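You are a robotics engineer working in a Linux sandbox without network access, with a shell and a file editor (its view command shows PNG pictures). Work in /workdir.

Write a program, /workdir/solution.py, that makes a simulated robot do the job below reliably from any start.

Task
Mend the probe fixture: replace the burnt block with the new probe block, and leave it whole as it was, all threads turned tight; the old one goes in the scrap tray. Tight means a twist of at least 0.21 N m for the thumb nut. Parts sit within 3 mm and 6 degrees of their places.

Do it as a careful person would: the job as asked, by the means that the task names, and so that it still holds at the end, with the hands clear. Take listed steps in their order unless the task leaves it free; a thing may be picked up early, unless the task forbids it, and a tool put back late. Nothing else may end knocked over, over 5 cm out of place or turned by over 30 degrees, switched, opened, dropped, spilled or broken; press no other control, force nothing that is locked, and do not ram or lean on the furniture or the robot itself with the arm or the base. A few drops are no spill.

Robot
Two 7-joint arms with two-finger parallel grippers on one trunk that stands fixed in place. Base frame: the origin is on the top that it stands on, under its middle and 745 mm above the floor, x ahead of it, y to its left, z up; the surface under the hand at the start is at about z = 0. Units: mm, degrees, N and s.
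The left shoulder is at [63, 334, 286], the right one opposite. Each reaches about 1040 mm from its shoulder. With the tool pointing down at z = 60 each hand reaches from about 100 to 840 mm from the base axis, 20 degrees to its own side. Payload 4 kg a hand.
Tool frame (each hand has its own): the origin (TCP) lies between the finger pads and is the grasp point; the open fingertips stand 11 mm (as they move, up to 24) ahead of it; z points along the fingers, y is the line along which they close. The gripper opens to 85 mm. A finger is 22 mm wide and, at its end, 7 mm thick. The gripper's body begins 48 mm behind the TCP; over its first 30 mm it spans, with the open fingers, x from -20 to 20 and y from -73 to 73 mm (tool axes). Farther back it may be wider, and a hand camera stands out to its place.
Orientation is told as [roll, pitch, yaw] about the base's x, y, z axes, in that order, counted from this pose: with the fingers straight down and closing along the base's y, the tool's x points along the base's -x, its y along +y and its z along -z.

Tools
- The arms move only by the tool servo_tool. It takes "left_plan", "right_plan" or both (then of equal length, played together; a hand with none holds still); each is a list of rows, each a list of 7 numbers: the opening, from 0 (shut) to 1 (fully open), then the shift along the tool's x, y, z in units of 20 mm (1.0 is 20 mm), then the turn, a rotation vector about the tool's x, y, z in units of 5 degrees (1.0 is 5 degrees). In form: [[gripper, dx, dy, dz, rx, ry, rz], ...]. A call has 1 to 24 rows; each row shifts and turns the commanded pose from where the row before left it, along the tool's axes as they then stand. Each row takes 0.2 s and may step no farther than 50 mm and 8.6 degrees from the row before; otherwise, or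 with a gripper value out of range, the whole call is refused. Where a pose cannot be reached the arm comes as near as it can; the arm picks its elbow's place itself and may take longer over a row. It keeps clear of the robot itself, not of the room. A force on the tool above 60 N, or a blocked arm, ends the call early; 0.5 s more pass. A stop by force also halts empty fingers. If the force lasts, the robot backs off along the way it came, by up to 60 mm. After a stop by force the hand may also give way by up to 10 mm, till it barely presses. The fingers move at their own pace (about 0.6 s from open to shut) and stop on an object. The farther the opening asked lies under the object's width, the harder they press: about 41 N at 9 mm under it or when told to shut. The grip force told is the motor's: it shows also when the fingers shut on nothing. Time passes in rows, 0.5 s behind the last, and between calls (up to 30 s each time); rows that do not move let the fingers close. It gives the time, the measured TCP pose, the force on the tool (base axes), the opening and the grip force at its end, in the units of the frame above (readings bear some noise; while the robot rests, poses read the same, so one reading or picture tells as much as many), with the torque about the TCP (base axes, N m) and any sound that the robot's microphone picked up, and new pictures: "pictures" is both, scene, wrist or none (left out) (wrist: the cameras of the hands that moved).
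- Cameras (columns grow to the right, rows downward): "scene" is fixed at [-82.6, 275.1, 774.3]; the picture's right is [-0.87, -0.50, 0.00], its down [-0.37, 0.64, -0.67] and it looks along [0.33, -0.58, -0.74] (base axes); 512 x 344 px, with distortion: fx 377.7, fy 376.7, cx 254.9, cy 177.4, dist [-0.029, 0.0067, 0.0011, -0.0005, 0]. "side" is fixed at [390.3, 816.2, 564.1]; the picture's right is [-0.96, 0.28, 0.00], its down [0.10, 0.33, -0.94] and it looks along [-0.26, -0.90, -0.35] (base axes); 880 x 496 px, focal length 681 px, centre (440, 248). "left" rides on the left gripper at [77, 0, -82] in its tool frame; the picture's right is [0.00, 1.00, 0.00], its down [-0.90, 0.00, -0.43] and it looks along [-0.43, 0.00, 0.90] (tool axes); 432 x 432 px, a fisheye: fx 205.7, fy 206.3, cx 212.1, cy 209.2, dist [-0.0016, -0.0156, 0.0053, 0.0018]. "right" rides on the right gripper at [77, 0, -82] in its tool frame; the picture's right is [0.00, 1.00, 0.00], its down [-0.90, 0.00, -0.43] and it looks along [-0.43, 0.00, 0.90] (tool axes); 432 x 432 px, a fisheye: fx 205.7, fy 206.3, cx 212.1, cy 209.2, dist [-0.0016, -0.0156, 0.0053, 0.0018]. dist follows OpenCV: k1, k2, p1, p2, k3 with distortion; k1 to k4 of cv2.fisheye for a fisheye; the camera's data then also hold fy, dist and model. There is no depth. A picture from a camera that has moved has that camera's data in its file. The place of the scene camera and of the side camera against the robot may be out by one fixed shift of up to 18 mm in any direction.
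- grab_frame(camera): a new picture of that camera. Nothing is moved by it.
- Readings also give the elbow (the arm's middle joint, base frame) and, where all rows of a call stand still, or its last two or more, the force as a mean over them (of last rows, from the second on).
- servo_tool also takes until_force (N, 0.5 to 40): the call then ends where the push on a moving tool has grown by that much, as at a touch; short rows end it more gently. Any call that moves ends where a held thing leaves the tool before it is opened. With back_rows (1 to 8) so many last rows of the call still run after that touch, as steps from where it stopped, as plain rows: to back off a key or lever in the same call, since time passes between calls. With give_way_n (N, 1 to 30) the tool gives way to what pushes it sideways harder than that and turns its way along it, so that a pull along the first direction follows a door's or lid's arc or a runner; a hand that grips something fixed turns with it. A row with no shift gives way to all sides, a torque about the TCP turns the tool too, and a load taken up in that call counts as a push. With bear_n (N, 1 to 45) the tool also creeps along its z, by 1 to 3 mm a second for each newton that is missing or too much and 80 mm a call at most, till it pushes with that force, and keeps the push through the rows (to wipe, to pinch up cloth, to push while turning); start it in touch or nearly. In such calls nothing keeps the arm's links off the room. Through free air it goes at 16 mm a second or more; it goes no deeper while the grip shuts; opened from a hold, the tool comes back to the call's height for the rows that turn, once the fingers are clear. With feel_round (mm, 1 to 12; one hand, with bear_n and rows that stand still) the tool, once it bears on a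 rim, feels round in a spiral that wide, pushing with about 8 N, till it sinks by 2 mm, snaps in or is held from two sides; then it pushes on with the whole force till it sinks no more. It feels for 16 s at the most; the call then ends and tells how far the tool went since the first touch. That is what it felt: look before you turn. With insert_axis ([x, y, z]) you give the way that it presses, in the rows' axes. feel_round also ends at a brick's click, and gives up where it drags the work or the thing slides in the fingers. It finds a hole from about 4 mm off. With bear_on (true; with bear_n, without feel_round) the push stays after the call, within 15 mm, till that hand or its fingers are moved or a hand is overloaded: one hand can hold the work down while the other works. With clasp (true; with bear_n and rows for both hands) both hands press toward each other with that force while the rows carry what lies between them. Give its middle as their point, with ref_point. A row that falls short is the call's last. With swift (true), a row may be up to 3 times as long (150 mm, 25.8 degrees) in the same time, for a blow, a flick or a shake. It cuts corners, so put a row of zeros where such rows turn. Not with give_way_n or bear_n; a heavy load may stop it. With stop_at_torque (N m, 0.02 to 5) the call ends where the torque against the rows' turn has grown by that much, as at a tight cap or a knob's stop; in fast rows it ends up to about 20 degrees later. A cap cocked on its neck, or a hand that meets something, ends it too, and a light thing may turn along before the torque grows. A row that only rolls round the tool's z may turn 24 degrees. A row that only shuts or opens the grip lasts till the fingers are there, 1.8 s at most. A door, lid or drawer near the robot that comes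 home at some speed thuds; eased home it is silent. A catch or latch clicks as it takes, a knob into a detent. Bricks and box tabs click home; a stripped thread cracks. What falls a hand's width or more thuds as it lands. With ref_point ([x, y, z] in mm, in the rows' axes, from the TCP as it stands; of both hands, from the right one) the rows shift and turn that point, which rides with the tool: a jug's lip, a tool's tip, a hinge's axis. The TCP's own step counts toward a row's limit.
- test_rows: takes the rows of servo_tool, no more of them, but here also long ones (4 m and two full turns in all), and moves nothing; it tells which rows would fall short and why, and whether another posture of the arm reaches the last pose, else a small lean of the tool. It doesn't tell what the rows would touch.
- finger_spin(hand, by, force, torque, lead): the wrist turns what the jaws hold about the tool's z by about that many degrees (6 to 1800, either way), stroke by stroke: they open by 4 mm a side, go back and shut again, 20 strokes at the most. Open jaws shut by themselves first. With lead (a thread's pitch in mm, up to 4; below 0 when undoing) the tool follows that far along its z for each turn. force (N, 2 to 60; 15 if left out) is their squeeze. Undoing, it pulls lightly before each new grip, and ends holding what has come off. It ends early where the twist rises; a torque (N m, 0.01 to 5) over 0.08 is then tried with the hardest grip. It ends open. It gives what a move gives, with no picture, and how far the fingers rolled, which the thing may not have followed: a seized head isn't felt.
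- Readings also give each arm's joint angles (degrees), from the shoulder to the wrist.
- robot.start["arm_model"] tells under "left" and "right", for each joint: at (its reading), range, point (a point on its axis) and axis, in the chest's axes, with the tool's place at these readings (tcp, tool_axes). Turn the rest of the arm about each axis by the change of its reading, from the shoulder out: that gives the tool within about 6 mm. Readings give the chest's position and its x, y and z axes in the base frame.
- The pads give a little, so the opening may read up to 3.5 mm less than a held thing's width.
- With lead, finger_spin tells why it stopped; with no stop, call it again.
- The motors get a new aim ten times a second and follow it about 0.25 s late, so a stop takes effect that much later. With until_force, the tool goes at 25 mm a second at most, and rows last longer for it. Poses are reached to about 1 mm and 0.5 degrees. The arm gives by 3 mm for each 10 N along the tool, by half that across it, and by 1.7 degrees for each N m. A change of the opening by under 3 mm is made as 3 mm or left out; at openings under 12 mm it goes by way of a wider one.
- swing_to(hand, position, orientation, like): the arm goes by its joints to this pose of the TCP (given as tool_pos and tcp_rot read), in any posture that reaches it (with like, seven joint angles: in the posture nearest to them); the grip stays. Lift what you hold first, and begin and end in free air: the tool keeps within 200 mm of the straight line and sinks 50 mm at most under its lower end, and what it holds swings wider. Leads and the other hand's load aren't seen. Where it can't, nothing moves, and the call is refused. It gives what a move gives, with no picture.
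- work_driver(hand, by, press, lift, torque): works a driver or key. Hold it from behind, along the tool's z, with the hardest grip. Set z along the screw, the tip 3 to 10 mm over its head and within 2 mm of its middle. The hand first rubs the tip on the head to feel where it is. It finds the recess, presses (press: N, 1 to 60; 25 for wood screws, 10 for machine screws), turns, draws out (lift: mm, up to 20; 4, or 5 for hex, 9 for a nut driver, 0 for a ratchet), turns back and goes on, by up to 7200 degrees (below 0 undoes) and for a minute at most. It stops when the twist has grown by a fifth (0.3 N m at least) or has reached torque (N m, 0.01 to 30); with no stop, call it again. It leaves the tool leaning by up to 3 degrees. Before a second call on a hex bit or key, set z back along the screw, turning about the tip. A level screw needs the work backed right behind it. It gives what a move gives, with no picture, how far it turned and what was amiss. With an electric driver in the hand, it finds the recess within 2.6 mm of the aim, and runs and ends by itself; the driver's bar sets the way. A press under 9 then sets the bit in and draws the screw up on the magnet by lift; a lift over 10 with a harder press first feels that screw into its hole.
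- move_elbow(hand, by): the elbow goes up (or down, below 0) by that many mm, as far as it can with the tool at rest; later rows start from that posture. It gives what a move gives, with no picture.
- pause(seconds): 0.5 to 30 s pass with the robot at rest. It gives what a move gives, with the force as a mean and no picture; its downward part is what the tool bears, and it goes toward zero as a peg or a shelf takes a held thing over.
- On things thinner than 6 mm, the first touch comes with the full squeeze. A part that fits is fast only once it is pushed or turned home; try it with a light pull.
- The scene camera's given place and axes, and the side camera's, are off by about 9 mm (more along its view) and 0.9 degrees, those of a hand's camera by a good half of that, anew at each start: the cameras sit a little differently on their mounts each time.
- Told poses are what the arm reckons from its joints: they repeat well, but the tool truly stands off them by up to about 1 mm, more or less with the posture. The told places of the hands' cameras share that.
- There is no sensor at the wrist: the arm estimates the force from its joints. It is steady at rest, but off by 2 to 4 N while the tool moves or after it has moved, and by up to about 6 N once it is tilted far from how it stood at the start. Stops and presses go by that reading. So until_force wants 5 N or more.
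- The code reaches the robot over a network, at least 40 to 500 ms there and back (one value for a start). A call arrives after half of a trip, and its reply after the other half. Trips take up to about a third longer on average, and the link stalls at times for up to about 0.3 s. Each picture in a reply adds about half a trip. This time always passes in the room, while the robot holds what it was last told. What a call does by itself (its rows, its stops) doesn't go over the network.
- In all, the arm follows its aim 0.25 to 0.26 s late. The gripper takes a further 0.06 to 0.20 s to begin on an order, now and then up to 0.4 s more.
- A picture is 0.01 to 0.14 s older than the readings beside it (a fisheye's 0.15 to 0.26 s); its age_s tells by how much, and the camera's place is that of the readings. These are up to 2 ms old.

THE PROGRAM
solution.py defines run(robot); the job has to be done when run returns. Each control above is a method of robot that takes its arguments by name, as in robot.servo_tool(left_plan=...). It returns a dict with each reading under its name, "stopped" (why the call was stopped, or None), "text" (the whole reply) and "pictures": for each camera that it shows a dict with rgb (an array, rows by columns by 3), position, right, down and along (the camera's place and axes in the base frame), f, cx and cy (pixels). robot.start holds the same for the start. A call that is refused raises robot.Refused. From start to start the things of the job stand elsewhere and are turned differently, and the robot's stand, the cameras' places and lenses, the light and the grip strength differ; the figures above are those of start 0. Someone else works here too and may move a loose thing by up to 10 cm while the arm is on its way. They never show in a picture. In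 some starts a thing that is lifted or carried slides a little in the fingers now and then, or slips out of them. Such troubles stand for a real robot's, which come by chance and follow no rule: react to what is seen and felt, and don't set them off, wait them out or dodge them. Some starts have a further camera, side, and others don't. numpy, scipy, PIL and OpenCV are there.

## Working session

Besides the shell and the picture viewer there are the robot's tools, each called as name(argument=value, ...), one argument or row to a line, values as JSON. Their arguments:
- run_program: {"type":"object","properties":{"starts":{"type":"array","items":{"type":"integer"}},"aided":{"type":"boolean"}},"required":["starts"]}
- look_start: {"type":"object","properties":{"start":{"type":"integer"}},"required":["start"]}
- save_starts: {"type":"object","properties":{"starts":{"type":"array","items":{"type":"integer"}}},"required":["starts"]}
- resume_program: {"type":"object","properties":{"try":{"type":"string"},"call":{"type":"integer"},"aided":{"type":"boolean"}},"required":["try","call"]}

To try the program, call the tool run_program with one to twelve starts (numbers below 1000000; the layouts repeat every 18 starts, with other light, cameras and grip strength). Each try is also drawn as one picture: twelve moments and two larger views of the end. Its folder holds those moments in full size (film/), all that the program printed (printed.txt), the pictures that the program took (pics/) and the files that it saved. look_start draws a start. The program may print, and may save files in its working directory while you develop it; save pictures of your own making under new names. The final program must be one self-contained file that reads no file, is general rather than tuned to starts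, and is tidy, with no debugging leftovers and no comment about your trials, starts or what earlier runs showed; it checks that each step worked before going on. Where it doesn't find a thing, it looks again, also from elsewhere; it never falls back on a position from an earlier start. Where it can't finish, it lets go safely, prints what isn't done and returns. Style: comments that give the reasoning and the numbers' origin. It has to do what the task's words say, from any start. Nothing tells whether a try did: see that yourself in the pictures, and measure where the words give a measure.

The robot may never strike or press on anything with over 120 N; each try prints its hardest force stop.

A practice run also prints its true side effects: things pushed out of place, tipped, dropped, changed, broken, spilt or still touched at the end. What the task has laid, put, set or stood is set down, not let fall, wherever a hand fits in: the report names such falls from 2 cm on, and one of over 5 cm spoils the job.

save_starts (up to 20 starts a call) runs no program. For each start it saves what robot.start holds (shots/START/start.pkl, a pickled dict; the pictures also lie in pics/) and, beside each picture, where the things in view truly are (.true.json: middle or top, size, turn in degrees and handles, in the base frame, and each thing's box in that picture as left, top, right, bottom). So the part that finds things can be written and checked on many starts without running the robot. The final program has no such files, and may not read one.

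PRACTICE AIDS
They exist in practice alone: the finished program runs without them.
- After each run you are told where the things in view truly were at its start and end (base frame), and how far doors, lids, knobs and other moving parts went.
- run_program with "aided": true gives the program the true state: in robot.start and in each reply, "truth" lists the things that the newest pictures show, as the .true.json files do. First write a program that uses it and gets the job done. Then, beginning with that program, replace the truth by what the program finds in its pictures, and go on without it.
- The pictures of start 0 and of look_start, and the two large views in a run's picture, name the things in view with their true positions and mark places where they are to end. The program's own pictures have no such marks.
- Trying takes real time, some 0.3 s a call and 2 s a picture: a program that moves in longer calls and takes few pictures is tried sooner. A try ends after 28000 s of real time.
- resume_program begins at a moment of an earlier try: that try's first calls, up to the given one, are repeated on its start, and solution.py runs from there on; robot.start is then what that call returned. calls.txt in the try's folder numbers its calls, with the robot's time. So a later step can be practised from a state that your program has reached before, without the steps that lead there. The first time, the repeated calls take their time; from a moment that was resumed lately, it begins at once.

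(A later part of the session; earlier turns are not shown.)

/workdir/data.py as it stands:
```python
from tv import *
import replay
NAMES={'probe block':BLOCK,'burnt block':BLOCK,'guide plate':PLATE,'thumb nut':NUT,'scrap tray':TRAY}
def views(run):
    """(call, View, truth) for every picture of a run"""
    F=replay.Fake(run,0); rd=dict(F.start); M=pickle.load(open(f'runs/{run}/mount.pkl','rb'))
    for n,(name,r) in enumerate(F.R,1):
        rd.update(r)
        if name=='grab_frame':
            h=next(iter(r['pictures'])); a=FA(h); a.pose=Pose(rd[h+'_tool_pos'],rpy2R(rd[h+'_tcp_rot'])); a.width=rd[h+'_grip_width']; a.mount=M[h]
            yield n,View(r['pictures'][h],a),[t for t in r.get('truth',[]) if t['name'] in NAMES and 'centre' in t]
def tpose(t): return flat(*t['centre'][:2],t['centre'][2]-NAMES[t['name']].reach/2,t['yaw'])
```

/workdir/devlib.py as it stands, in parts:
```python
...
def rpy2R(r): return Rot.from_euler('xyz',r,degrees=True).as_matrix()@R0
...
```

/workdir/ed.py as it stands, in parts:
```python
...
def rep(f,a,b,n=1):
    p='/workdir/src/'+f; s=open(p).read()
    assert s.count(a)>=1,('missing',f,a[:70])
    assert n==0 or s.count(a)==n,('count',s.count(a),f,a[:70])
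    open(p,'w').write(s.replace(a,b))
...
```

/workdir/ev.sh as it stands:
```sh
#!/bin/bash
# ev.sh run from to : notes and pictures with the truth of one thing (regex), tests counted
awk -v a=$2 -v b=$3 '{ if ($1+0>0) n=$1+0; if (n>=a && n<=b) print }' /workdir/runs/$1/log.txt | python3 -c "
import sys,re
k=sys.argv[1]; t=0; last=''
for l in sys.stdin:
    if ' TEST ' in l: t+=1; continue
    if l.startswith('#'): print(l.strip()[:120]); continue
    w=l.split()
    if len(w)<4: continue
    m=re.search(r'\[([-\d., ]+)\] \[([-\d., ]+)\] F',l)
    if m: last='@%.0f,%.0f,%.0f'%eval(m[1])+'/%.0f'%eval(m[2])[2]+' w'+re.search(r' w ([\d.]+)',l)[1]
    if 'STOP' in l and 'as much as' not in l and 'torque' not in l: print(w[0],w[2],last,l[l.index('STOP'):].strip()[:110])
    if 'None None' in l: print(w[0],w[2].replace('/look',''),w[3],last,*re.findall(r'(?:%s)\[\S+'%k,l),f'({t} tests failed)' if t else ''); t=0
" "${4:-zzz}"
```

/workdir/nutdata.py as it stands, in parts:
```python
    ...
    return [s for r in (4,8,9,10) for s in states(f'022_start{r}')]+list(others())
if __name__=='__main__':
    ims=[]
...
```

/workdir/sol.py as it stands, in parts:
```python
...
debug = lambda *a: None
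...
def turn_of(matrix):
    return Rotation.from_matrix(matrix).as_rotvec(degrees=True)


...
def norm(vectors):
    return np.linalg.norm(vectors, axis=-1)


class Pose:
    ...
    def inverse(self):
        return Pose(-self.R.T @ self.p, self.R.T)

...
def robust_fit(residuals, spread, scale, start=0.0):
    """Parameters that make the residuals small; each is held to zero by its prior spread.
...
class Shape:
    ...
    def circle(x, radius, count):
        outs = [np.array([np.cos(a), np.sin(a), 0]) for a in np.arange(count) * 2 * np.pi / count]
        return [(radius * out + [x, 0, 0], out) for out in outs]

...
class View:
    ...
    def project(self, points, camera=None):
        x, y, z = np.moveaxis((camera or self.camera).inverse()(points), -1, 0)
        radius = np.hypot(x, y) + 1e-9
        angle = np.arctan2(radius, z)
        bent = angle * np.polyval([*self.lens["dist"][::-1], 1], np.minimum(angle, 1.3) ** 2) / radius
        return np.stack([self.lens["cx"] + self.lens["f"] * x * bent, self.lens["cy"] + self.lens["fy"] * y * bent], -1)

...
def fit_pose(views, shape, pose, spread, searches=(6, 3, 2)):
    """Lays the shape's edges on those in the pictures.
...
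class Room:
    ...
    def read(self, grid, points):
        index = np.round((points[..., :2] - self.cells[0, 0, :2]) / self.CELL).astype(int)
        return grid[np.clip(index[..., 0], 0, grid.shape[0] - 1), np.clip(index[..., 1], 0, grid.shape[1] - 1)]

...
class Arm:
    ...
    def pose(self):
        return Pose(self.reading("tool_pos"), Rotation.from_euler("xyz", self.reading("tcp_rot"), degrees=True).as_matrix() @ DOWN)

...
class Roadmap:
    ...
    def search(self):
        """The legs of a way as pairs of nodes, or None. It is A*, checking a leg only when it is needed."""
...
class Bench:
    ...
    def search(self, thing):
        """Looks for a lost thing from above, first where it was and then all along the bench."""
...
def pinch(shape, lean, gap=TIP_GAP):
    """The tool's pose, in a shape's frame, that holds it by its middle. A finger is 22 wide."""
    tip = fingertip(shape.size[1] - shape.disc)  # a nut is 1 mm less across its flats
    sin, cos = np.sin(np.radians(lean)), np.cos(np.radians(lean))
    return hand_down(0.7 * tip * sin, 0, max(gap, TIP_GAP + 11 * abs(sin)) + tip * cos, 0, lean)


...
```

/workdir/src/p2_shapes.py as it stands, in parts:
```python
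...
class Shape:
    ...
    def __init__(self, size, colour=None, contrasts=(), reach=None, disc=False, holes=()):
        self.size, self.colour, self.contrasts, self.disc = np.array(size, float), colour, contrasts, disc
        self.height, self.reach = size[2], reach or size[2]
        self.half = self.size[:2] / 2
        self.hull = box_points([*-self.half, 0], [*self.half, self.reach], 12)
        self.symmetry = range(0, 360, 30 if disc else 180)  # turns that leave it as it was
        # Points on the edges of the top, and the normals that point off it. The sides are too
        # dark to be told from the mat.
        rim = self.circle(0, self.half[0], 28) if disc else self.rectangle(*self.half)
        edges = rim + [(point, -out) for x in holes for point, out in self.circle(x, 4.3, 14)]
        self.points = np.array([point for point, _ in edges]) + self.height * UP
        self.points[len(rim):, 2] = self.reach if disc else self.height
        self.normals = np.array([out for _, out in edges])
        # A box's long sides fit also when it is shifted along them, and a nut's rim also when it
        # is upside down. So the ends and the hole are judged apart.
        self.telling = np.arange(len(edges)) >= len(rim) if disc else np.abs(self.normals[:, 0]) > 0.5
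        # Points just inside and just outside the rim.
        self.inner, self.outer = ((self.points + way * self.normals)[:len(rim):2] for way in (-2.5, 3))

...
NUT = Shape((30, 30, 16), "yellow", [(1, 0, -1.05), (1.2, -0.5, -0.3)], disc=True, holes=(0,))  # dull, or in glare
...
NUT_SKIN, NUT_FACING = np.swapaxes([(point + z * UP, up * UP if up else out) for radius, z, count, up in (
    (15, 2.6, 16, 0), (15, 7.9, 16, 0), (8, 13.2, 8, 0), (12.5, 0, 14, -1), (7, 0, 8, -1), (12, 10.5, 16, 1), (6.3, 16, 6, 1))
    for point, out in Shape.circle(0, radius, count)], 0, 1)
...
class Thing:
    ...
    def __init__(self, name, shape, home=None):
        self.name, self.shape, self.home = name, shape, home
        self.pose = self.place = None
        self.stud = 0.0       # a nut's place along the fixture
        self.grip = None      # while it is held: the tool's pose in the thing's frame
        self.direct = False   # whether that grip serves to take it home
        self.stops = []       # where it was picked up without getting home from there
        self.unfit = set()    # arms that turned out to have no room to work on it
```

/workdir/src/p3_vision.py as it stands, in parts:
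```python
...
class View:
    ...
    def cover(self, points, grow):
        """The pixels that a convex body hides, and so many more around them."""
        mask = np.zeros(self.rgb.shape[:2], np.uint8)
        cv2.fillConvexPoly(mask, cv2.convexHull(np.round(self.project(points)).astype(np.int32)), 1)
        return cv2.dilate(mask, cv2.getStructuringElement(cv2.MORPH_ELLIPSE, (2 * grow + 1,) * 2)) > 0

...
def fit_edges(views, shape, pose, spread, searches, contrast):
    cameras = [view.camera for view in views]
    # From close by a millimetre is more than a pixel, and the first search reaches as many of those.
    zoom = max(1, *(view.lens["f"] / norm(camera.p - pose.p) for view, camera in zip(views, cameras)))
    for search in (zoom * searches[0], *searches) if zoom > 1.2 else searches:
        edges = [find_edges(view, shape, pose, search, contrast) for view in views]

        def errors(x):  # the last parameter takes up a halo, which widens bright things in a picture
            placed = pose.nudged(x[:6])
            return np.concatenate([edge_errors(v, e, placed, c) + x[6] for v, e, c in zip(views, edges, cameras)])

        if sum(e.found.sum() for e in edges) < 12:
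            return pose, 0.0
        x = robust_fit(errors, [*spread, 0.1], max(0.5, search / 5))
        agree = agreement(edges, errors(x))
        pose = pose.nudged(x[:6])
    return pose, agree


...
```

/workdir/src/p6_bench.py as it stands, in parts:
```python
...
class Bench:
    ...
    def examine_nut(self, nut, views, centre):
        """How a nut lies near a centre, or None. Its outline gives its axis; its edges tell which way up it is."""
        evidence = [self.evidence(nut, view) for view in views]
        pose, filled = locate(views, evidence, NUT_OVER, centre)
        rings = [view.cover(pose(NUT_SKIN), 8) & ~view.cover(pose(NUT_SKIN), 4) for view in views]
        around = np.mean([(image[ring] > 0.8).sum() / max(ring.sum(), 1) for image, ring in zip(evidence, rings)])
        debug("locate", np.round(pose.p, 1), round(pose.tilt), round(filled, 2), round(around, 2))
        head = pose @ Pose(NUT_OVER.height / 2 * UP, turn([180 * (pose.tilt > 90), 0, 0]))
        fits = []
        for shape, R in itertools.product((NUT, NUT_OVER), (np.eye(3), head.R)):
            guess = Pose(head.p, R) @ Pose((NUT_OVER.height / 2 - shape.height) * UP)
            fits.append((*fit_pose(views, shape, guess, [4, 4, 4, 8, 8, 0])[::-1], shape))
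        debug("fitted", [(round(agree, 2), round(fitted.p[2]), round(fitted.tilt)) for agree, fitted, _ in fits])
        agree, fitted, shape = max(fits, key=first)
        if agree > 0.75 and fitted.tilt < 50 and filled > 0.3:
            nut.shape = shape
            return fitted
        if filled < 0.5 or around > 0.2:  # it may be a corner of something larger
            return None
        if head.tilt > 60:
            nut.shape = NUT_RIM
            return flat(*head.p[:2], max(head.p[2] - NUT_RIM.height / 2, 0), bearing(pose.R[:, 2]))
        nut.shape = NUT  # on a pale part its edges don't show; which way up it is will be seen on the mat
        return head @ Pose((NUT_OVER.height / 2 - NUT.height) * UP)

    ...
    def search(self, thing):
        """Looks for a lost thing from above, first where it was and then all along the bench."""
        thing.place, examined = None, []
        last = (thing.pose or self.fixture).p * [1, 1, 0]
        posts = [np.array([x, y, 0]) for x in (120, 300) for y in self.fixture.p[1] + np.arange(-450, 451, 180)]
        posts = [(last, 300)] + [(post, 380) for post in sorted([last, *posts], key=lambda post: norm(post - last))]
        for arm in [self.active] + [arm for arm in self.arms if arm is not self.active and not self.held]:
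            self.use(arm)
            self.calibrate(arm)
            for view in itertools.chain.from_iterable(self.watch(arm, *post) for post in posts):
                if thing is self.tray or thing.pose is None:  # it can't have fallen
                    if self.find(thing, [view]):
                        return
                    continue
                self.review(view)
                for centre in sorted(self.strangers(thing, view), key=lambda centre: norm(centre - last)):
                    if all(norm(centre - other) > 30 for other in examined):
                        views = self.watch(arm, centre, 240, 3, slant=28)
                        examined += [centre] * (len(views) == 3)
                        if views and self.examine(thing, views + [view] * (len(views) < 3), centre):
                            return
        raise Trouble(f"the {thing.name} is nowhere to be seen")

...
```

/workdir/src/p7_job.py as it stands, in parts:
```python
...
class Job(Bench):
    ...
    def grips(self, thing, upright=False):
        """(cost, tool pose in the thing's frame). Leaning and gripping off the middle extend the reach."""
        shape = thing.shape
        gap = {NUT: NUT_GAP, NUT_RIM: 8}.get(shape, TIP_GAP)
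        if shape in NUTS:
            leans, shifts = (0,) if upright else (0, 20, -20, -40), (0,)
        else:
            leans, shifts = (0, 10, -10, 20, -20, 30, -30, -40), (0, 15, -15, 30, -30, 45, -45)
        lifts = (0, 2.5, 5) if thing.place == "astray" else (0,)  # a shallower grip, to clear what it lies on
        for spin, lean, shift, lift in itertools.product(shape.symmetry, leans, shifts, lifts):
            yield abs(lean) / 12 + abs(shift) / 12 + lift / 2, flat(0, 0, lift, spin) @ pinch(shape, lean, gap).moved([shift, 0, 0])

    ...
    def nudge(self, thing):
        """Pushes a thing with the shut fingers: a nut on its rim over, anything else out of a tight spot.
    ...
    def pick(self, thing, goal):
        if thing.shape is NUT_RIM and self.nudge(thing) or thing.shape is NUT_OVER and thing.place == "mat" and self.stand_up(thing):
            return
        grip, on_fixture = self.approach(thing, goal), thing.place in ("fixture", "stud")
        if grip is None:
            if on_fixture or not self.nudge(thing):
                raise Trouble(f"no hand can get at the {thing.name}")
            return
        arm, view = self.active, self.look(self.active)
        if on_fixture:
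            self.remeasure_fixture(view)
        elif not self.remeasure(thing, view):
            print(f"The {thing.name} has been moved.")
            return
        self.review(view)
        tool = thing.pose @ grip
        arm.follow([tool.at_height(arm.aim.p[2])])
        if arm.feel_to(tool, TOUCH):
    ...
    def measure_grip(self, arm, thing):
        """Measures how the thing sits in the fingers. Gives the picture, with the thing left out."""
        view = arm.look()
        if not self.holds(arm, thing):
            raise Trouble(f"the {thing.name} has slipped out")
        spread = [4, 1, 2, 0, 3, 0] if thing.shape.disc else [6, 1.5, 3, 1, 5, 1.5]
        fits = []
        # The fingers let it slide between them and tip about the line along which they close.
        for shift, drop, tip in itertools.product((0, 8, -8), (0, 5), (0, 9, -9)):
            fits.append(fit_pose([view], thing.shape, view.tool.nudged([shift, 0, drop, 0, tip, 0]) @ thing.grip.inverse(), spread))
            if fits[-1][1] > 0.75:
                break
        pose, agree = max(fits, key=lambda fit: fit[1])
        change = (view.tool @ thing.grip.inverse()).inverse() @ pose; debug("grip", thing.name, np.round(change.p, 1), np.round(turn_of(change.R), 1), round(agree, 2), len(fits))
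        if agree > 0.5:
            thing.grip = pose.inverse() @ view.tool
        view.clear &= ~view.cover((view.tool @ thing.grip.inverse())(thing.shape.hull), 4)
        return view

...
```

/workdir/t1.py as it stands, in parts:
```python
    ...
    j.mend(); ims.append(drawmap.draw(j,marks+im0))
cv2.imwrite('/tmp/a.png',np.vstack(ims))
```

```bash
cd /workdir && cat > gstat.py <<'E'
import sys,glob,re,numpy as np
from devlib import rpy2R
for d in sys.argv[2:]:
    L=open(d+'/log.txt').read().split('\n'); last=None; base=None
    for i,l in enumerate(L):
        m=re.search(r'\[([-\d., ]+)\] \[([-\d., ]+)\] F',l)
        if m: last=(np.array(eval(m[1])),rpy2R(eval(m[2])))
        if l.startswith('#. grip '+sys.argv[1]):
            T=[(np.array(eval(a)),t) for a,t in re.findall(sys.argv[1][:5]+r'(\[[-\d,.]+\])[-\d]+/(\d+)',L[i-1])]
            if not T: continue
            c,t=min(T,key=lambda c:np.linalg.norm(c[0]-last[0]))
            sh=next((x for x in L[i:i+8] if x.startswith('#. short')),'')
            print(d[-10:],L[i-1].split()[0],L[i-1].split()[2][:3],'true in tool',np.round(last[1].T@(c-last[0]),1),'tilt',t,l[l.index('['):],sh[2:])
E
python gstat.py thumb runs/024_* 
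```

```text
024_start0 72 set true in tool [-0.3 -0.4 22.3] tilt 0 [ 0.   0.3 -1.8] [-0.   0.2  0. ] 0.79 1 
024_start0 105 set true in tool [ 1.2 -0.3 22.3] tilt 0 [ 0.3  0.7 -0.9] [ 0.  -0.2 -0. ] 0.86 1 
024_start0 224 put true in tool [-0.8 -0.2 19.4] tilt 1 [-0.2  0.2 -0.6] [ 0.   0.4 -0. ] 0.93 1  short -1.2
024_start0 280 put true in tool [-0.3 -0.7 20.5] tilt 0 [-3.1  0.2 -3.1] [ 0.  -1.9 -0. ] 1.0 1  short 2.5
024_start0 315 put true in tool [-0.5 -0.6 20.5] tilt 1 [ 0.8  0.5 -0. ] [-0.  -0.8  0. ] 0.36 18  short 0.2
024_start1 71 set true in tool [ 1.3 -0.5 23.2] tilt 1 [-0.4  0.7 -1.2] [0. 2. 0.] 0.79 1 
024_start1 105 set true in tool [ 0.4 -0.2 23.2] tilt 0 [-0.3  0.8 -0.9] [-0.   1.1 -0. ] 0.79 1 
024_start1 372 put true in tool [ 0.6  0.2 20.3] tilt 0 [-1.6  0.9 -2.2] [ 0.  1. -0.] 1.0 1  short -2.4
024_start1 436 put true in tool [ 0.5  0.5 20.3] tilt 1 [-2.7  0.2 -2.6] [-0.  -0.6 -0. ] 0.82 1  short 2.7
024_start1 473 set true in tool [ 2.1  0.5 17.5] tilt 179 [ 4.3 -0.1  4.9] [ 0.   0.3 -0. ] 1.0 1 
024_start1 535 put true in tool [ 0.4 -0.2 20.1] tilt 1 [-1.2  0.1 -2. ] [ 0.  -0.1 -0. ] 0.94 1  short -1.9
024_start2 55 set true in tool [-2.7 -0.5 22.7] tilt 0 [-1.3 -0.2 -1.6] [-0.   2.1 -0. ] 0.86 1 
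024_start2 89 set true in tool [ 0.2 -0.1 22.2] tilt 0 [ 0.7  0.2 -0.6] [-0.   0.4 -0. ] 0.86 1 
024_start3 113 set true in tool [-0.4  0.5 22.2] tilt 0 [ 0.5  0.1 -0.9] [-0.  -0.6 -0. ] 0.86 1 
024_start3 372 put true in tool [-1.8 -0.5 20. ] tilt 1 [-3.   0.5 -3.5] [ 0.  -0.3  0. ] 1.0 1  short 2.0
024_start4 55 set true in tool [ 0.8 -0.2 21.9] tilt 0 [-0.6 -0.2 -1.5] [-0.   0.7  0. ] 1.0 1 
024_start4 88 set true in tool [ 0.2  0.3 21.8] tilt 0 [-0.3  0.4 -1.5] [-0.   0.6 -0. ] 1.0 1 
024_start4 177 put true in tool [-0.7 -0.8 20.6] tilt 1 [-0.2 -0.3  0.1] [-0.  -1.3  0. ] 0.88 1  short -0.1
024_start4 218 put true in tool [-1.6 -0.6 20.4] tilt 2 [-0.3 -0.  -0.4] [ 0.  -0.2  0. ] 1.0 1  short -0.6
024_start5 71 set true in tool [ 0.5  0.6 22.9] tilt 0 [-1.6  0.5 -2.6] [-0.   0.9 -0. ] 0.93 1 
024_start5 104 set true in tool [-0.1  0.3 22.7] tilt 0 [ 0.4  0.1 -0.4] [ 0.   0.2 -0. ] 0.71 18 
024_start5 227 put true in tool [-0.1 -1.  19.5] tilt 1 [-2.2  0.8 -3.2] [ 0.  -0.6  0. ] 1.0 1  short 0.7
024_start5 309 put true in tool [-2.3  0.3 21.2] tilt 0 [ 1.7 -0.1  2.1] [0.  8.6 0. ] 0.0 18  short 0.3
024_start8 54 set true in tool [ 0.4  0.2 22.4] tilt 0 [ 0.5  0.4 -0.8] [ 0.  -0.2 -0. ] 0.93 1 
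024_start8 87 set true in tool [ 0.8 -0.7 22.2] tilt 1 [ 1.4  0.6 -0.1] [ 0.  -1.3  0. ] 0.94 2 
024_start8 196 put true in tool [-0.4 -0.3 20.3] tilt 0 [-1.4  0.3 -2.6] [ 0.  -0.9  0. ] 1.0 1  short 1.5
024_start8 237 put true in tool [ 0.5 -0.5 20.2] tilt 1 [ 0.4  0.6 -0.4] [-0.  -0.3  0. ] 0.82 1  short -0.7
024_start9 55 set true in tool [-0.6 -0.2 21.7] tilt 0 [-0.8  0.2 -1.4] [-0.   0.2 -0. ] 0.79 1 
024_start9 89 set true in tool [-0.7  0.  22.7] tilt 1 [-0.3  0.5  0.1] [ 0.  -0.9 -0. ] 0.79 1 
024_start9 194 put true in tool [ 0.1 -0.3 20.3] tilt 1 [ 0.  -0.4 -0.9] [-0.  -1.1 -0. ] 1.0 1  short -1.0
024_start9 235 set true in tool [ 0.3 -0.4 20.2] tilt 1 [-6.8 -0.2 -3.1] [ 0. -0. -0.] 1.0 1 
024_start9 252 put true in tool [ 1.2 -0.7 20.2] tilt 0 [-0.3 -0.2 -1.1] [ 0.  -2.5 -0. ] 0.88 1  short -1.2
```

```bash
cd /workdir && cat > t2.py <<'E'
from data import *
ims=[]
for run,ns in (('024_start0',(224,280,315)),('024_start3',(372,)),('024_start9',(235,)),('024_start5',(227,309)),('024_start8',(196,))):
    for k,v,T in views(run):
        if k in ns:
            g=pinch(NUT,0,NUT_GAP); p0=v.tool@g.inverse()
            p,a=fit_pose([v],NUT,p0,[4,1,2,0,3,0]); u=v.project(p0(16*UP))
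            sc=3; im=np.clip((v.rgb/2.2)**.8*255,0,255).astype(np.uint8); im=cv2.resize(im,None,fx=sc,fy=sc,interpolation=cv2.INTER_CUBIC)
            for P,c in((p0,(0,255,255)),(p,(255,0,255))):
                for q in v.project(P(NUT.points)): cv2.circle(im,tuple(((q+.5)*sc-.5).round().astype(int).tolist()),1,c,-1)
            im=cv2.getRectSubPix(im,(280,280),(float(u[0]*sc),float(u[1]*sc))); cv2.putText(im,f'{run[-1]} {k} {a:.2f} {np.round((p0.inverse()@p).p,1)}',(3,12),0,.4,(255,255,0)); ims.append(im)
Image.fromarray(np.vstack([np.hstack(ims[:4]),np.hstack(ims[4:])])).save('/tmp/a.png')
E
python t2.py
```

```text
(no output)
```

View /tmp/a.png

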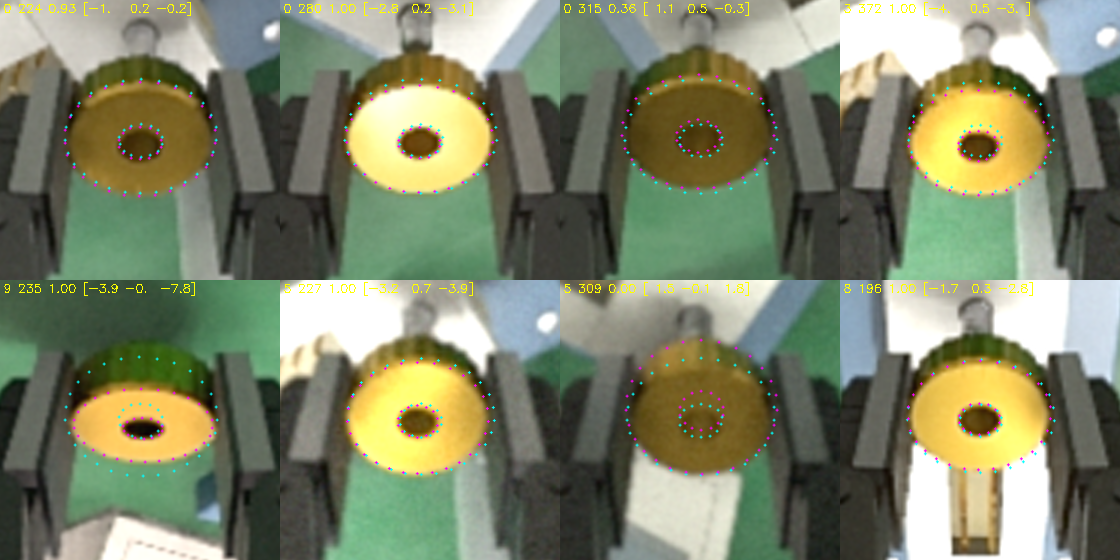

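```bash
cd /workdir && cat > t3.py <<'E'
from data import *
import sys
def go(run,ns,cls='yellow',sc=1):
    ims=[]
    for k,v,T in views(run):
        if k in ns:
            im=np.clip((v.rgb/2.2)**.8*255,0,255).astype(np.uint8); m=im.copy(); m[v.classes[cls]&v.clear]=(255,0,255); m[~v.clear]//=3
            cv2.putText(im,f'{k}',(3,12),0,.5,(255,255,0)); ims.append(np.vstack([im,m]))
    Image.fromarray(cv2.resize(np.hstack(ims),None,fx=sc,fy=sc)).save('/tmp/a.png')
if __name__=='__main__': go(sys.argv[1],[int(a) for a in sys.argv[3:]],sys.argv[2])
E
python t3.py 024_start2 yellow 275 288 294
```

```text
(no output)
```

View /tmp/a.png

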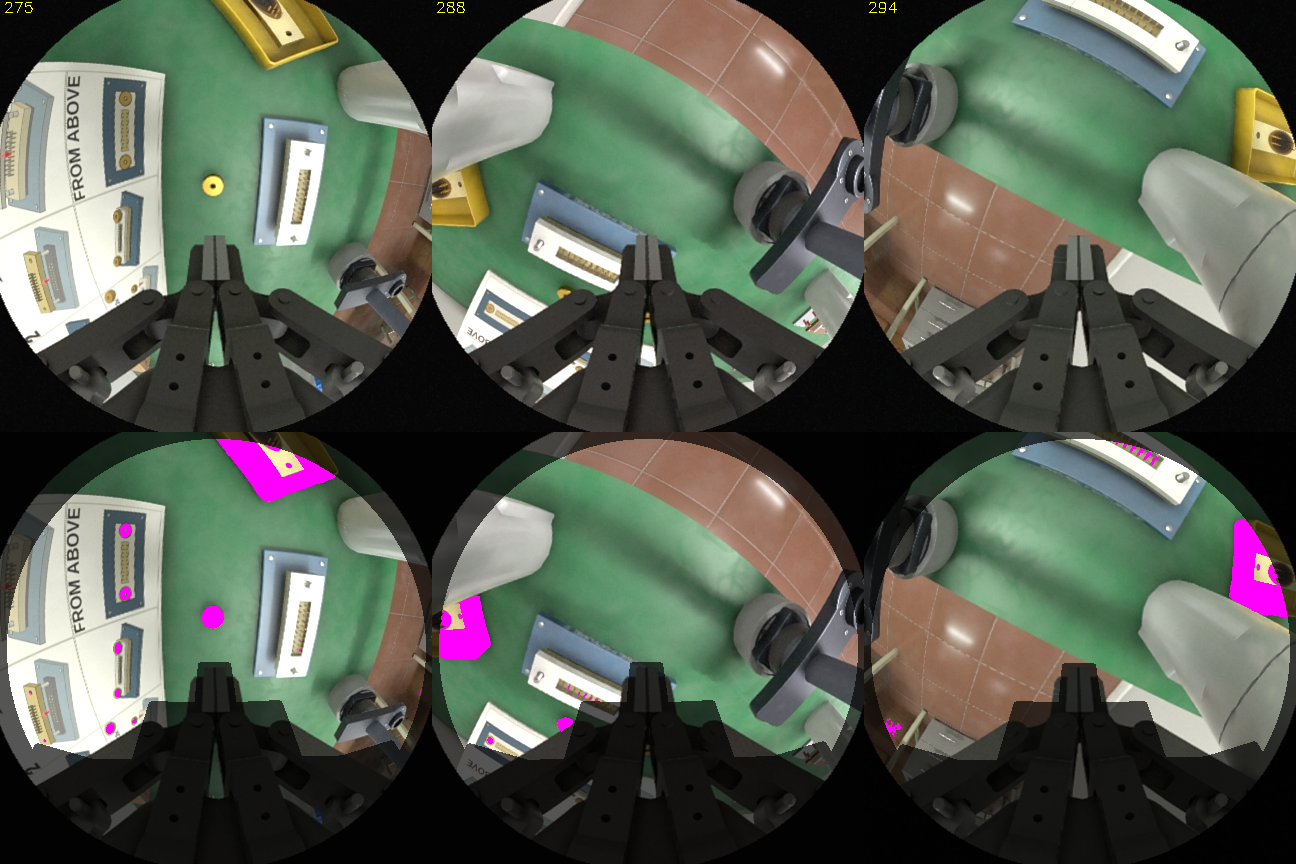

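```bash
cd /workdir && ./ev.sh 024_start1 265 540 thumb | grep -v 'search/watch\|flipped\|depth\|fixture 0\|between' | cut -c1-150 | head -80
```

```text
266 pick l @177,-104,54/90 w52.0 thumb[256,24,8]-135/0 thumb[176,-105,8]163/0 
#. remeasure thumb nut 1.0 [1.4 0.1]
269 pick l @176,-105,28/90 w52.0 thumb[256,24,8]-135/0 thumb[176,-105,8]163/0 
273 put_home/follow @176,-135,68/123 w18.0 STOP stopped in row 5 (left hand): the held thing left the tool; the commanded pose is now the measured one
## Trouble with the thumb nut: stopped in row 5 (left hand): the held thing left the tool; the commanded pose is now the
#. locate [ 176.  -117.1    5.8] 16 0.87 0.0
#. fitted [(0.93, -2, 1), (0.93, -2, 1), (0.6, 4, 3), (0.6, 4, 2)]
292 pick l @175,-117,52/93 w52.0 thumb[256,24,8]-135/0 thumb[175,-118,8]178/0 
#. remeasure thumb nut 1.0 [1.2 0. ]
295 pick l @175,-118,29/93 w52.0 thumb[256,24,8]-135/0 thumb[175,-118,8]178/0 
299 put_home/follow @175,-159,89/140 w18.0 STOP stopped in row 7 (left hand): the held thing left the tool; the commanded pose is now the measured one
## Trouble with the thumb nut: stopped in row 7 (left hand): the held thing left the tool; the commanded pose is now the
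#. locate [ 132.5 -146.7    1.7] 8 0.86 0.0
#. fitted [(0.55, -5, 2), (0.5, -5, 2), (1.0, -1, 1), (1.0, 0, 2)]
317 pick/stand_up l @136,-135,70/75 w41.2 thumb[256,24,8]-135/0 thumb[132,-147,8]-3/180 
#. remeasure thumb nut 1.0 [0.5 0. ]
#. locate [ 128.5 -159.8   15. ] 90 0.51 0.0
#. fitted [(0.02, 0, 30), (0.33, 15, 80), (0.02, 5, 21), (0.38, 16, 90)]
#. locate [ 134.9 -131.7    6.6] 30 1.05 0.0
#. fitted [(1.0, -1, 3), (1.0, -1, 3), (0.74, 3, 1), (0.74, 3, 2)]
363 pick l @136,-132,52/104 w52.4 thumb[256,24,8]-135/0 thumb[136,-134,8]147/0 
#. remeasure thumb nut 0.86 [1.3 0. ]
366 pick l @136,-134,28/104 w52.4 thumb[256,24,8]-135/0 thumb[136,-134,8]147/0 
372 put_home/measure_grip l @177,-326,104/150 w29.1 thumb[256,24,8]-135/0 thumb[177,-327,84]-167/0 
#. grip thumb nut [-1.6  0.9 -2.2] [ 0.  1. -0.] 1.0 1
#. short -2.4
#. tight 0.53 0.3000000000000007
#. turned 2228.444409216377 True
423 put_home l @177,-327,103/179 w41.2 thumb[256,24,8]-135/0 thumb[177,-327,58]168/0 (1 tests failed)
#. check thumb nut [-0.1  0.7 -2.7] [2.8 1.9] 1.0
## The thumb nut is on the fixture.
427 pick l @256,25,54/120 w52.4 thumb[256,24,8]-135/0 thumb[177,-327,58]168/0 
#. remeasure thumb nut 1.0 [0.9 0.2]
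430 pick l @255,24,29/120 w52.4 thumb[256,24,8]-135/0 thumb[177,-327,58]168/0 
436 put_home/measure_grip l @176,-202,105/91 w28.8 thumb[176,-202,85]-164/1 thumb[177,-327,58]168/0 
#. grip thumb nut [-2.7  0.2 -2.6] [-0.  -0.6 -0. ] 0.82 1
#. short 2.7
#. felt 2.0
## Trouble with the thumb nut: the nut has not stayed on its stud.
#. locate [ 197.4 -237.8   51.7] 20 1.0 0.07
#. fitted [(0.14, 44, 7), (0.4, 44, 8), (0.82, 49, 9), (0.82, 49, 9)]
465 pick l @201,-241,103/120 w52.4 thumb[198,-240,59]173/168 thumb[177,-327,58]168/0 
#. remeasure thumb nut 1.0 [2.3 3.9]
473 set_aside/measure_grip l @176,-104,40/120 w29.6 thumb[177,-106,23]172/179 thumb[177,-327,58]168/0 
#. grip thumb nut [ 4.3 -0.1  4.9] [ 0.   0.3 -0. ] 1.0 1
478 set_aside l @174,-101,50/120 w52.8 
#. remeasure thumb nut 1.0 [1.9 0.1]
481 pick/stand_up l @178,-92,70/75 w40.8 
#. remeasure thumb nut 1.0 [0.9 0. ]
#. locate [ 165.6 -115.3   15. ] 90 0.56 0.0
#. fitted [(0.17, -1, 30), (0.1, 16, 96), (0.26, 5, 31), (0.26, 16, 93)]
#. locate [172.8 -88.2   5.7] 21 1.04 0.0
#. fitted [(1.0, -2, 1), (1.0, -2, 1), (0.76, 3, 2), (0.81, 3, 1)]
527 pick l @173,-89,53/100 w52.4 thumb[173,-90,8]3/0 thumb[177,-327,58]168/0 
#. remeasure thumb nut 1.0 [0.7 0. ]
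530 pick l @173,-89,27/100 w52.4 thumb[173,-90,8]3/0 thumb[177,-327,58]168/0 
535 put_home/measure_grip l @178,-203,105/90 w29.6 thumb[178,-203,85]-8/1 thumb[177,-327,58]168/0 
#. grip thumb nut [-1.2  0.1 -2. ] [ 0.  -0.1 -0. ] 0.94 1
#. short -1.9
```

```bash
cd /workdir && cat > e1.py <<'E'
from ed import *
rep('p2_shapes.py',"""        self.symmetry = range(0, 360, 30 if disc else 180)  # turns that leave it as it was
""","""        self.symmetry = range(0, 360, 30 if disc else 180)  # turns that leave it as it was
        self.halo = 1.0 if disc else 0.1  # pixels by which its edges may be off; a nut's chamfer is bright or dark
""")
rep('p3_vision.py',"x = robust_fit(errors, [*spread, 0.1], max(0.5, search / 5))","x = robust_fit(errors, [*spread, shape.halo], max(0.5, search / 5))")
rep('p3_vision.py',"# the last parameter takes up a halo, which widens bright things in a picture","# the last parameter is the halo, which widens or narrows the whole outline")
rep('p7_job.py',"spread = [4, 1, 2, 0, 3, 0] if thing.shape.disc else","spread = [0.7, 0.5, 3, 0, 2, 0] if thing.shape.disc else")
rep('p7_job.py',"(0, 20, -20, -40), (0,)","(0, 20, -20, 38, -40), (0,)")
rep('p6_bench.py',"""        thing.place, examined = None, []
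""","""        thing.place, examined = None, list(thing.decoys)
        thing.shape = NUT if thing in self.nuts else thing.shape
""")
rep('p2_shapes.py',"""        self.unfit = set()""","""        self.decoys = []      # where it seemed to be, but no hand could get at it
        self.unfit = set()""")
rep('p7_job.py',"""            if on_fixture or not self.nudge(thing):
                raise""","""            if on_fixture or not self.nudge(thing):
                if thing.place == "astray":
                    thing.place = None
                    thing.decoys += [thing.pose.p] * (thing.pose.p[2] > 20)
                raise""")
rep('p6_bench.py',"""        rings = [view.cover(pose(NUT_SKIN), 8) & ~view.cover(pose(NUT_SKIN), 4) for view in views]
        around = np.mean([(image[ring] > 0.8).sum() / max(ring.sum(), 1) for image, ring in zip(evidence, rings)])
        debug("locate", np.round(pose.p, 1), round(pose.tilt), round(filled, 2), round(around, 2))
""","""        covers = [[view.cover(pose(NUT_SKIN), grow) for grow in (0, 4, 8)] for view in views]
        own, around = np.mean([[(image[part] > 0.8).sum() / max(part.sum(), 1) for part in (body, far & ~near)]
                               for image, (body, near, far) in zip(evidence, covers)], 0)
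        debug("locate", np.round(pose.p, 1), round(pose.tilt), round(filled, 2), round(own, 2), round(around, 2))
""")
rep('p6_bench.py',"if filled < 0.5 or around > 0.2:  # it may be a corner of something larger","if filled < 0.4 or own < 0.3 or around > 0.2:  # it may be something white, or a corner of something larger")
E
python e1.py && ./build.sh && cat tnut.py nutdata.py && python tnut.py 2>&1 | tail -50
```

```text
from nutdata import *
import sol,types
S=allstates(); rng=np.random.default_rng(1)
sol.debug=lambda *a: notes.append(a)
class B(Bench):
    def __init__(s): pass
    def bodies(s,but=None): return s.bs
for run,vs,c,t,ax in S:
    notes=[]; vs=vs[-3:]; b=B(); T={x['name']:x for n,v,TT in views(run) for x in TT if x['name']!='thumb nut'} if run!=globals().get('lr') else T; lr=run
    b.bs=[(NAMES[k],flat(*x['centre'][:2],0,x['yaw']) if k=='scrap tray' else tpose(x)) for k,x in T.items()]
    nut=Thing('n',NUT); P=b.examine_nut(nut,vs,c+rng.normal(size=3)*8)
    print(run[-7:],f'tilt{t:4.0f} ->',P and (f'{P.tilt:3.0f}','over' if nut.shape is NUT_OVER else 'up  ',np.round(P([0,0,8])-c,1).tolist()),*notes[0][2:],notes[1][1] if len(notes)>1 else '')
from data import *
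import re
def states(run):
    """(tag, views, truth centre, tilt, axis) of each state that exp1 photographed"""
    V={n:v for n,v,T in views(run)}; axis=None
    for l in open(f'runs/{run}/log.txt'):
        if l.startswith('#. RIM'):
            m=re.findall(r'\[.*?\]',l); axis=np.array(eval(m[1]))*(-1 if 'True' in l else 1)
        if l.startswith('#. STATE') and 'None' not in l:
            w=l.split(None,5); c,t=eval(w[5]); yield run,[V[n] for n in V if int(w[3])<n<=int(w[4])],np.array(c),t,axis
def others():
    for run,ns,c,t in [('021_start4',[58,61,64,68],(110,110,8),180),('021_start4',[96,99,102,106],(110,70,8),180),('021_start8',[63,92,95,98,102],(65,-170,8),0),('021_start1',[76,86,89,93],(165,-255,61),24),('020_start9',[59,62,70,73],(120,-205,8),180),('021_start9',[58,61,64,67],(35,-170,8),0)]:
        vs=[(v,T) for n,v,T in views(run) if n in ns]; cs=[x['centre'] for v,T in vs for x in T if x['name']=='thumb nut' and norm(np.array(x['centre'])-c)<10]
        yield run,[v for v,T in vs],np.array(cs[0]),t,None
def allstates():
    return [s for r in (4,8,9,10) for s in states(f'022_start{r}')]+list(others())
if __name__=='__main__':
    ims=[]
    for run,vs,c,t,ax in allstates():
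        if t==90:
            for v in vs:
                u=v.project(c.astype(float)); im=np.clip((v.rgb/2.2)**.8*255,0,255).astype(np.uint8)
                s=cv2.GaussianBlur(v.rgb,(0,0),.8); b=np.log(s[...,2]/s[...,1]); r=np.log(s[...,0]/s[...,1])
                m=np.dstack([(b<-.7)*255,v.classes['yellow']*255,(r>-.3)*255]).astype(np.uint8)
                im=np.vstack([cv2.getRectSubPix(i,(44,44),(float(u[0]),float(u[1]))) for i in (im,m)]); ims.append(cv2.resize(im,None,fx=2,fy=2,interpolation=cv2.INTER_CUBIC))
    while len(ims)%16: ims.append(ims[0]*0)
    Image.fromarray(np.vstack([np.hstack(ims[i:i+16]) for i in range(0,len(ims),16)])).save('/tmp/a.png')
_start4 tilt   0 -> ('  5', 'up  ', [0.2, -0.2, -3.0]) 15 1.04 0.96 0.0 [(1.0, -3, 5), (1.0, -3, 6), (0.67, 2, 3), (0.69, 2, 4)]
_start4 tilt  90 -> ('  0', 'up  ', [0.7, -2.7, -6.4]) 85 0.74 0.92 0.0 [(0.17, 1, 34), (0.4, 17, 88), (0.36, 6, 36), (0.4, 17, 91)]
_start4 tilt 180 -> ('  0', 'over', [0.4, -0.5, -1.7]) 2 0.93 0.71 0.0 [(0.17, -7, 1), (0.17, -7, 1), (1.0, -2, 0), (1.0, -2, 0)]
_start8 tilt   0 -> ('  1', 'up  ', [0.5, 0.2, -1.6]) 7 1.07 1.0 0.0 [(1.0, -2, 1), (1.0, -2, 2), (0.62, 3, 2), (0.6, 3, 2)]
_start8 tilt  90 -> ('  0', 'up  ', [0.8, 2.9, -6.2]) 91 0.71 0.94 0.0 [(0.31, 3, 18), (0.55, 19, 95), (0.07, 10, 8), (0.21, 17, 97)]
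_start8 tilt  90 -> ('  0', 'up  ', [0.7, 2.5, -6.3]) 92 0.7 0.91 0.0 [(0.24, 2, 15), (0.45, 19, 93), (0.05, 10, 13), (0.24, 18, 92)]
_start9 tilt   0 -> ('  2', 'up  ', [-0.8, 0.4, -1.8]) 10 1.07 0.99 0.0 [(1.0, -2, 2), (1.0, -2, 2), (0.6, 3, 2), (0.62, 3, 2)]
_start9 tilt  90 -> ('  0', 'up  ', [1.2, 2.0, -6.4]) 89 0.71 0.97 0.0 [(0.31, 3, 14), (0.24, 18, 94), (0.14, 11, 7), (0.36, 14, 82)]
_start9 tilt 180 -> ('  1', 'over', [0.1, 0.4, -2.3]) 5 1.05 0.98 0.0 [(0.36, -8, 3), (0.38, -8, 3), (1.0, -2, 1), (1.0, -2, 2)]
start10 tilt   0 -> ('  1', 'up  ', [0.4, -0.3, -1.6]) 21 1.05 0.99 0.0 [(0.98, -2, 1), (1.0, -2, 1), (0.62, 3, 1), (0.64, 3, 1)]
start10 tilt  90 -> ('  0', 'up  ', [1.0, 3.3, -6.5]) 89 0.67 0.93 0.0 [(0.12, 2, 18), (0.4, 20, 95), (0.07, 6, 20), (0.45, 15, 101)]
start10 tilt 180 -> ('  1', 'over', [-0.1, 1.0, -1.4]) 8 0.79 0.4 0.0 [(0.57, -7, 3), (0.6, -7, 3), (1.0, -1, 1), (1.0, -1, 1)]
start10 tilt  90 -> ('  0', 'up  ', [1.5, 2.0, -6.5]) 88 0.83 0.97 0.0 [(0.26, 0, 23), (0.43, 18, 85), (0.24, 6, 22), (0.36, 17, 96)]
start10 tilt   0 -> ('  5', 'up  ', [-0.6, -0.1, -2.2]) 17 1.03 0.85 0.0 [(1.0, -2, 5), (1.0, -2, 4), (0.86, 2, 2), (0.86, 2, 1)]
start10 tilt  90 -> ('  0', 'up  ', [1.2, 2.4, -6.5]) 85 0.64 0.87 0.0 [(0.14, 5, 18), (0.49, 23, 90), (0.1, 10, 18), (0.49, 21, 105)]
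start10 tilt 180 -> ('  2', 'over', [-0.4, 0.2, -0.8]) 10 0.8 0.38 0.0 [(0.6, -6, 3), (0.55, -6, 2), (1.0, -1, 2), (1.0, -1, 3)]
start10 tilt  90 -> ('  0', 'up  ', [-1.7, -1.5, -6.3]) 89 0.77 0.95 0.0 [(0.33, -1, 5), (0.26, 19, 88), (0.1, 7, 17), (0.14, 16, 95)]
start10 tilt   0 -> ('  1', 'up  ', [0.1, -0.1, -1.7]) 23 0.92 0.65 0.0 [(0.98, -2, 1), (0.98, -2, 1), (0.67, 2, 3), (0.67, 2, 5)]
start10 tilt  90 -> ('  0', 'up  ', [1.3, 3.4, -6.3]) 89 0.69 0.95 0.0 [(0.1, 2, 16), (0.29, 17, 101), (0.14, 6, 18), (0.4, 16, 100)]
start10 tilt 180 -> ('  0', 'over', [-0.2, 1.3, -1.0]) 13 0.91 0.65 0.0 [(0.6, -6, 3), (0.64, -6, 3), (0.95, -1, 1), (0.98, -1, 0)]
start10 tilt  90 -> ('  0', 'up  ', [0.3, 2.9, -6.6]) 88 0.81 0.96 0.0 [(0.31, -1, 23), (0.45, 18, 88), (0.24, 6, 23), (0.29, 16, 93)]
start10 tilt   0 -> ('  7', 'up  ', [-0.5, -0.1, -1.9]) 17 1.03 0.87 0.0 [(1.0, -2, 7), (1.0, -2, 7), (0.88, 3, 1), (0.88, 3, 1)]
start10 tilt  90 -> ('  0', 'up  ', [0.8, 2.6, -6.2]) 89 0.67 0.9 0.0 [(0.07, 2, 17), (0.26, 18, 101), (0.07, 7, 20), (0.45, 17, 101)]
_start4 tilt 180 -> ('  1', 'over', [0.7, -0.2, -2.8]) 9 1.04 0.97 0.0 [(0.79, -7, 1), (0.79, -7, 1), (1.0, -3, 1), (1.0, -3, 0)]
_start4 tilt 180 -> ('  3', 'over', [0.8, -0.9, -2.2]) 12 1.02 0.97 0.0 [(0.71, -7, 4), (0.81, -7, 4), (1.0, -2, 3), (1.0, -2, 3)]
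_start8 tilt   0 -> ('  1', 'up  ', [-4.4, 0.6, -6.3]) 6 0.98 0.99 0.0 [(1.0, -6, 1), (0.98, -6, 1), (0.55, 0, 5), (0.52, 0, 5)]
_start1 tilt  24 -> ('  9', 'over', [-1.2, -0.0, -1.2]) 23 0.9 0.91 0.0 [(0.24, 46, 4), (0.26, 46, 4), (0.7, 53, 13), (0.83, 52, 9)]
_start9 tilt 180 -> ('  1', 'over', [-0.6, -0.4, -2.6]) 3 1.04 0.97 0.0 [(0.57, -8, 1), (0.6, -8, 1), (1.0, -3, 1), (1.0, -3, 1)]
_start9 tilt   0 -> ('  6', 'up  ', [-0.5, -0.8, -2.2]) 20 1.08 0.98 0.0 [(0.98, -2, 5), (1.0, -2, 6), (0.88, 2, 2), (0.88, 3, 2)]
```

```bash
cd /workdir && cat > t4.py <<'E'
from data import *
import re
for s in (0,1,2,3,4,5,8,9):
    run=f'024_start{s}'; L=open(f'runs/{run}/log.txt').read().split('\n')
    ns=[int(L[i-1].split()[0]) for i,l in enumerate(L) if l.startswith('#. grip thumb')]; out=[]
    for k,v,T in views(run):
        if k in ns and v.tool.tilt>175:
            c=min([np.array(t['centre']) for t in T if t['name']=='thumb nut'],key=lambda c:norm(c-v.tool.p)); z=v.tool.inverse()(c)[2]
            p0=v.tool@pinch(NUT,0,NUT_GAP+(2.2 if z>21.5 else 0)).inverse()
            p,a=fit_pose([v],NUT,p0,[.7,.5,3,0,2,0]); d=p0.inverse()@p; out.append((*np.round(d.p[[0,2]],1).tolist(),round(turn_of(d.R)[1]),round(a,1)))
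    print(s,out)
E
python t4.py
```

```text
0 [(-0.1, -1.8, -1, 0.9), (0.3, -2.2, 1, 0.9), (-0.2, 0.6, 0, 0.9), (-0.7, -1.2, -4, 1.0), (0.0, -1.1, 1, 0.4)]
1 [(0.0, -2.8, -1, 1.0), (-0.1, -1.9, -1, 0.9), (-0.1, -1.2, -2, 1.0), (-0.4, -1.6, -2, 0.8), (0.3, -4.7, -2, 0.2), (-0.2, -0.7, -2, 0.9)]
2 [(-0.4, 0.1, -1, 0.9), (0.4, -1.8, 1, 0.8)]
3 [(-0.0, -1.0, -1, 1.0), (-0.7, -0.2, -4, 1.0)]
4 [(-0.1, -0.7, 0, 1.0), (-0.2, -1.3, -1, 0.9), (-0.0, -0.1, -1, 0.9), (-0.1, -0.5, -1, 1.0)]
5 [(-0.3, -3.6, -3, 1.0), (-0.1, -1.6, -1, 0.9), (-0.8, -1.8, -4, 1.0), (0.6, -0.1, 6, 0.0)]
8 [(0.1, -1.3, -1, 1.0), (-0.5, -2.3, -1, 1.0), (-0.5, -1.8, -3, 1.0), (0.1, -1.3, -1, 0.9)]
9 [(-0.2, 0.3, -1, 0.9), (-0.1, -0.3, -2, 1.0), (-0.1, -1.0, -1, 1.0), (-0.2, -2.0, -2, 0.8)]
```

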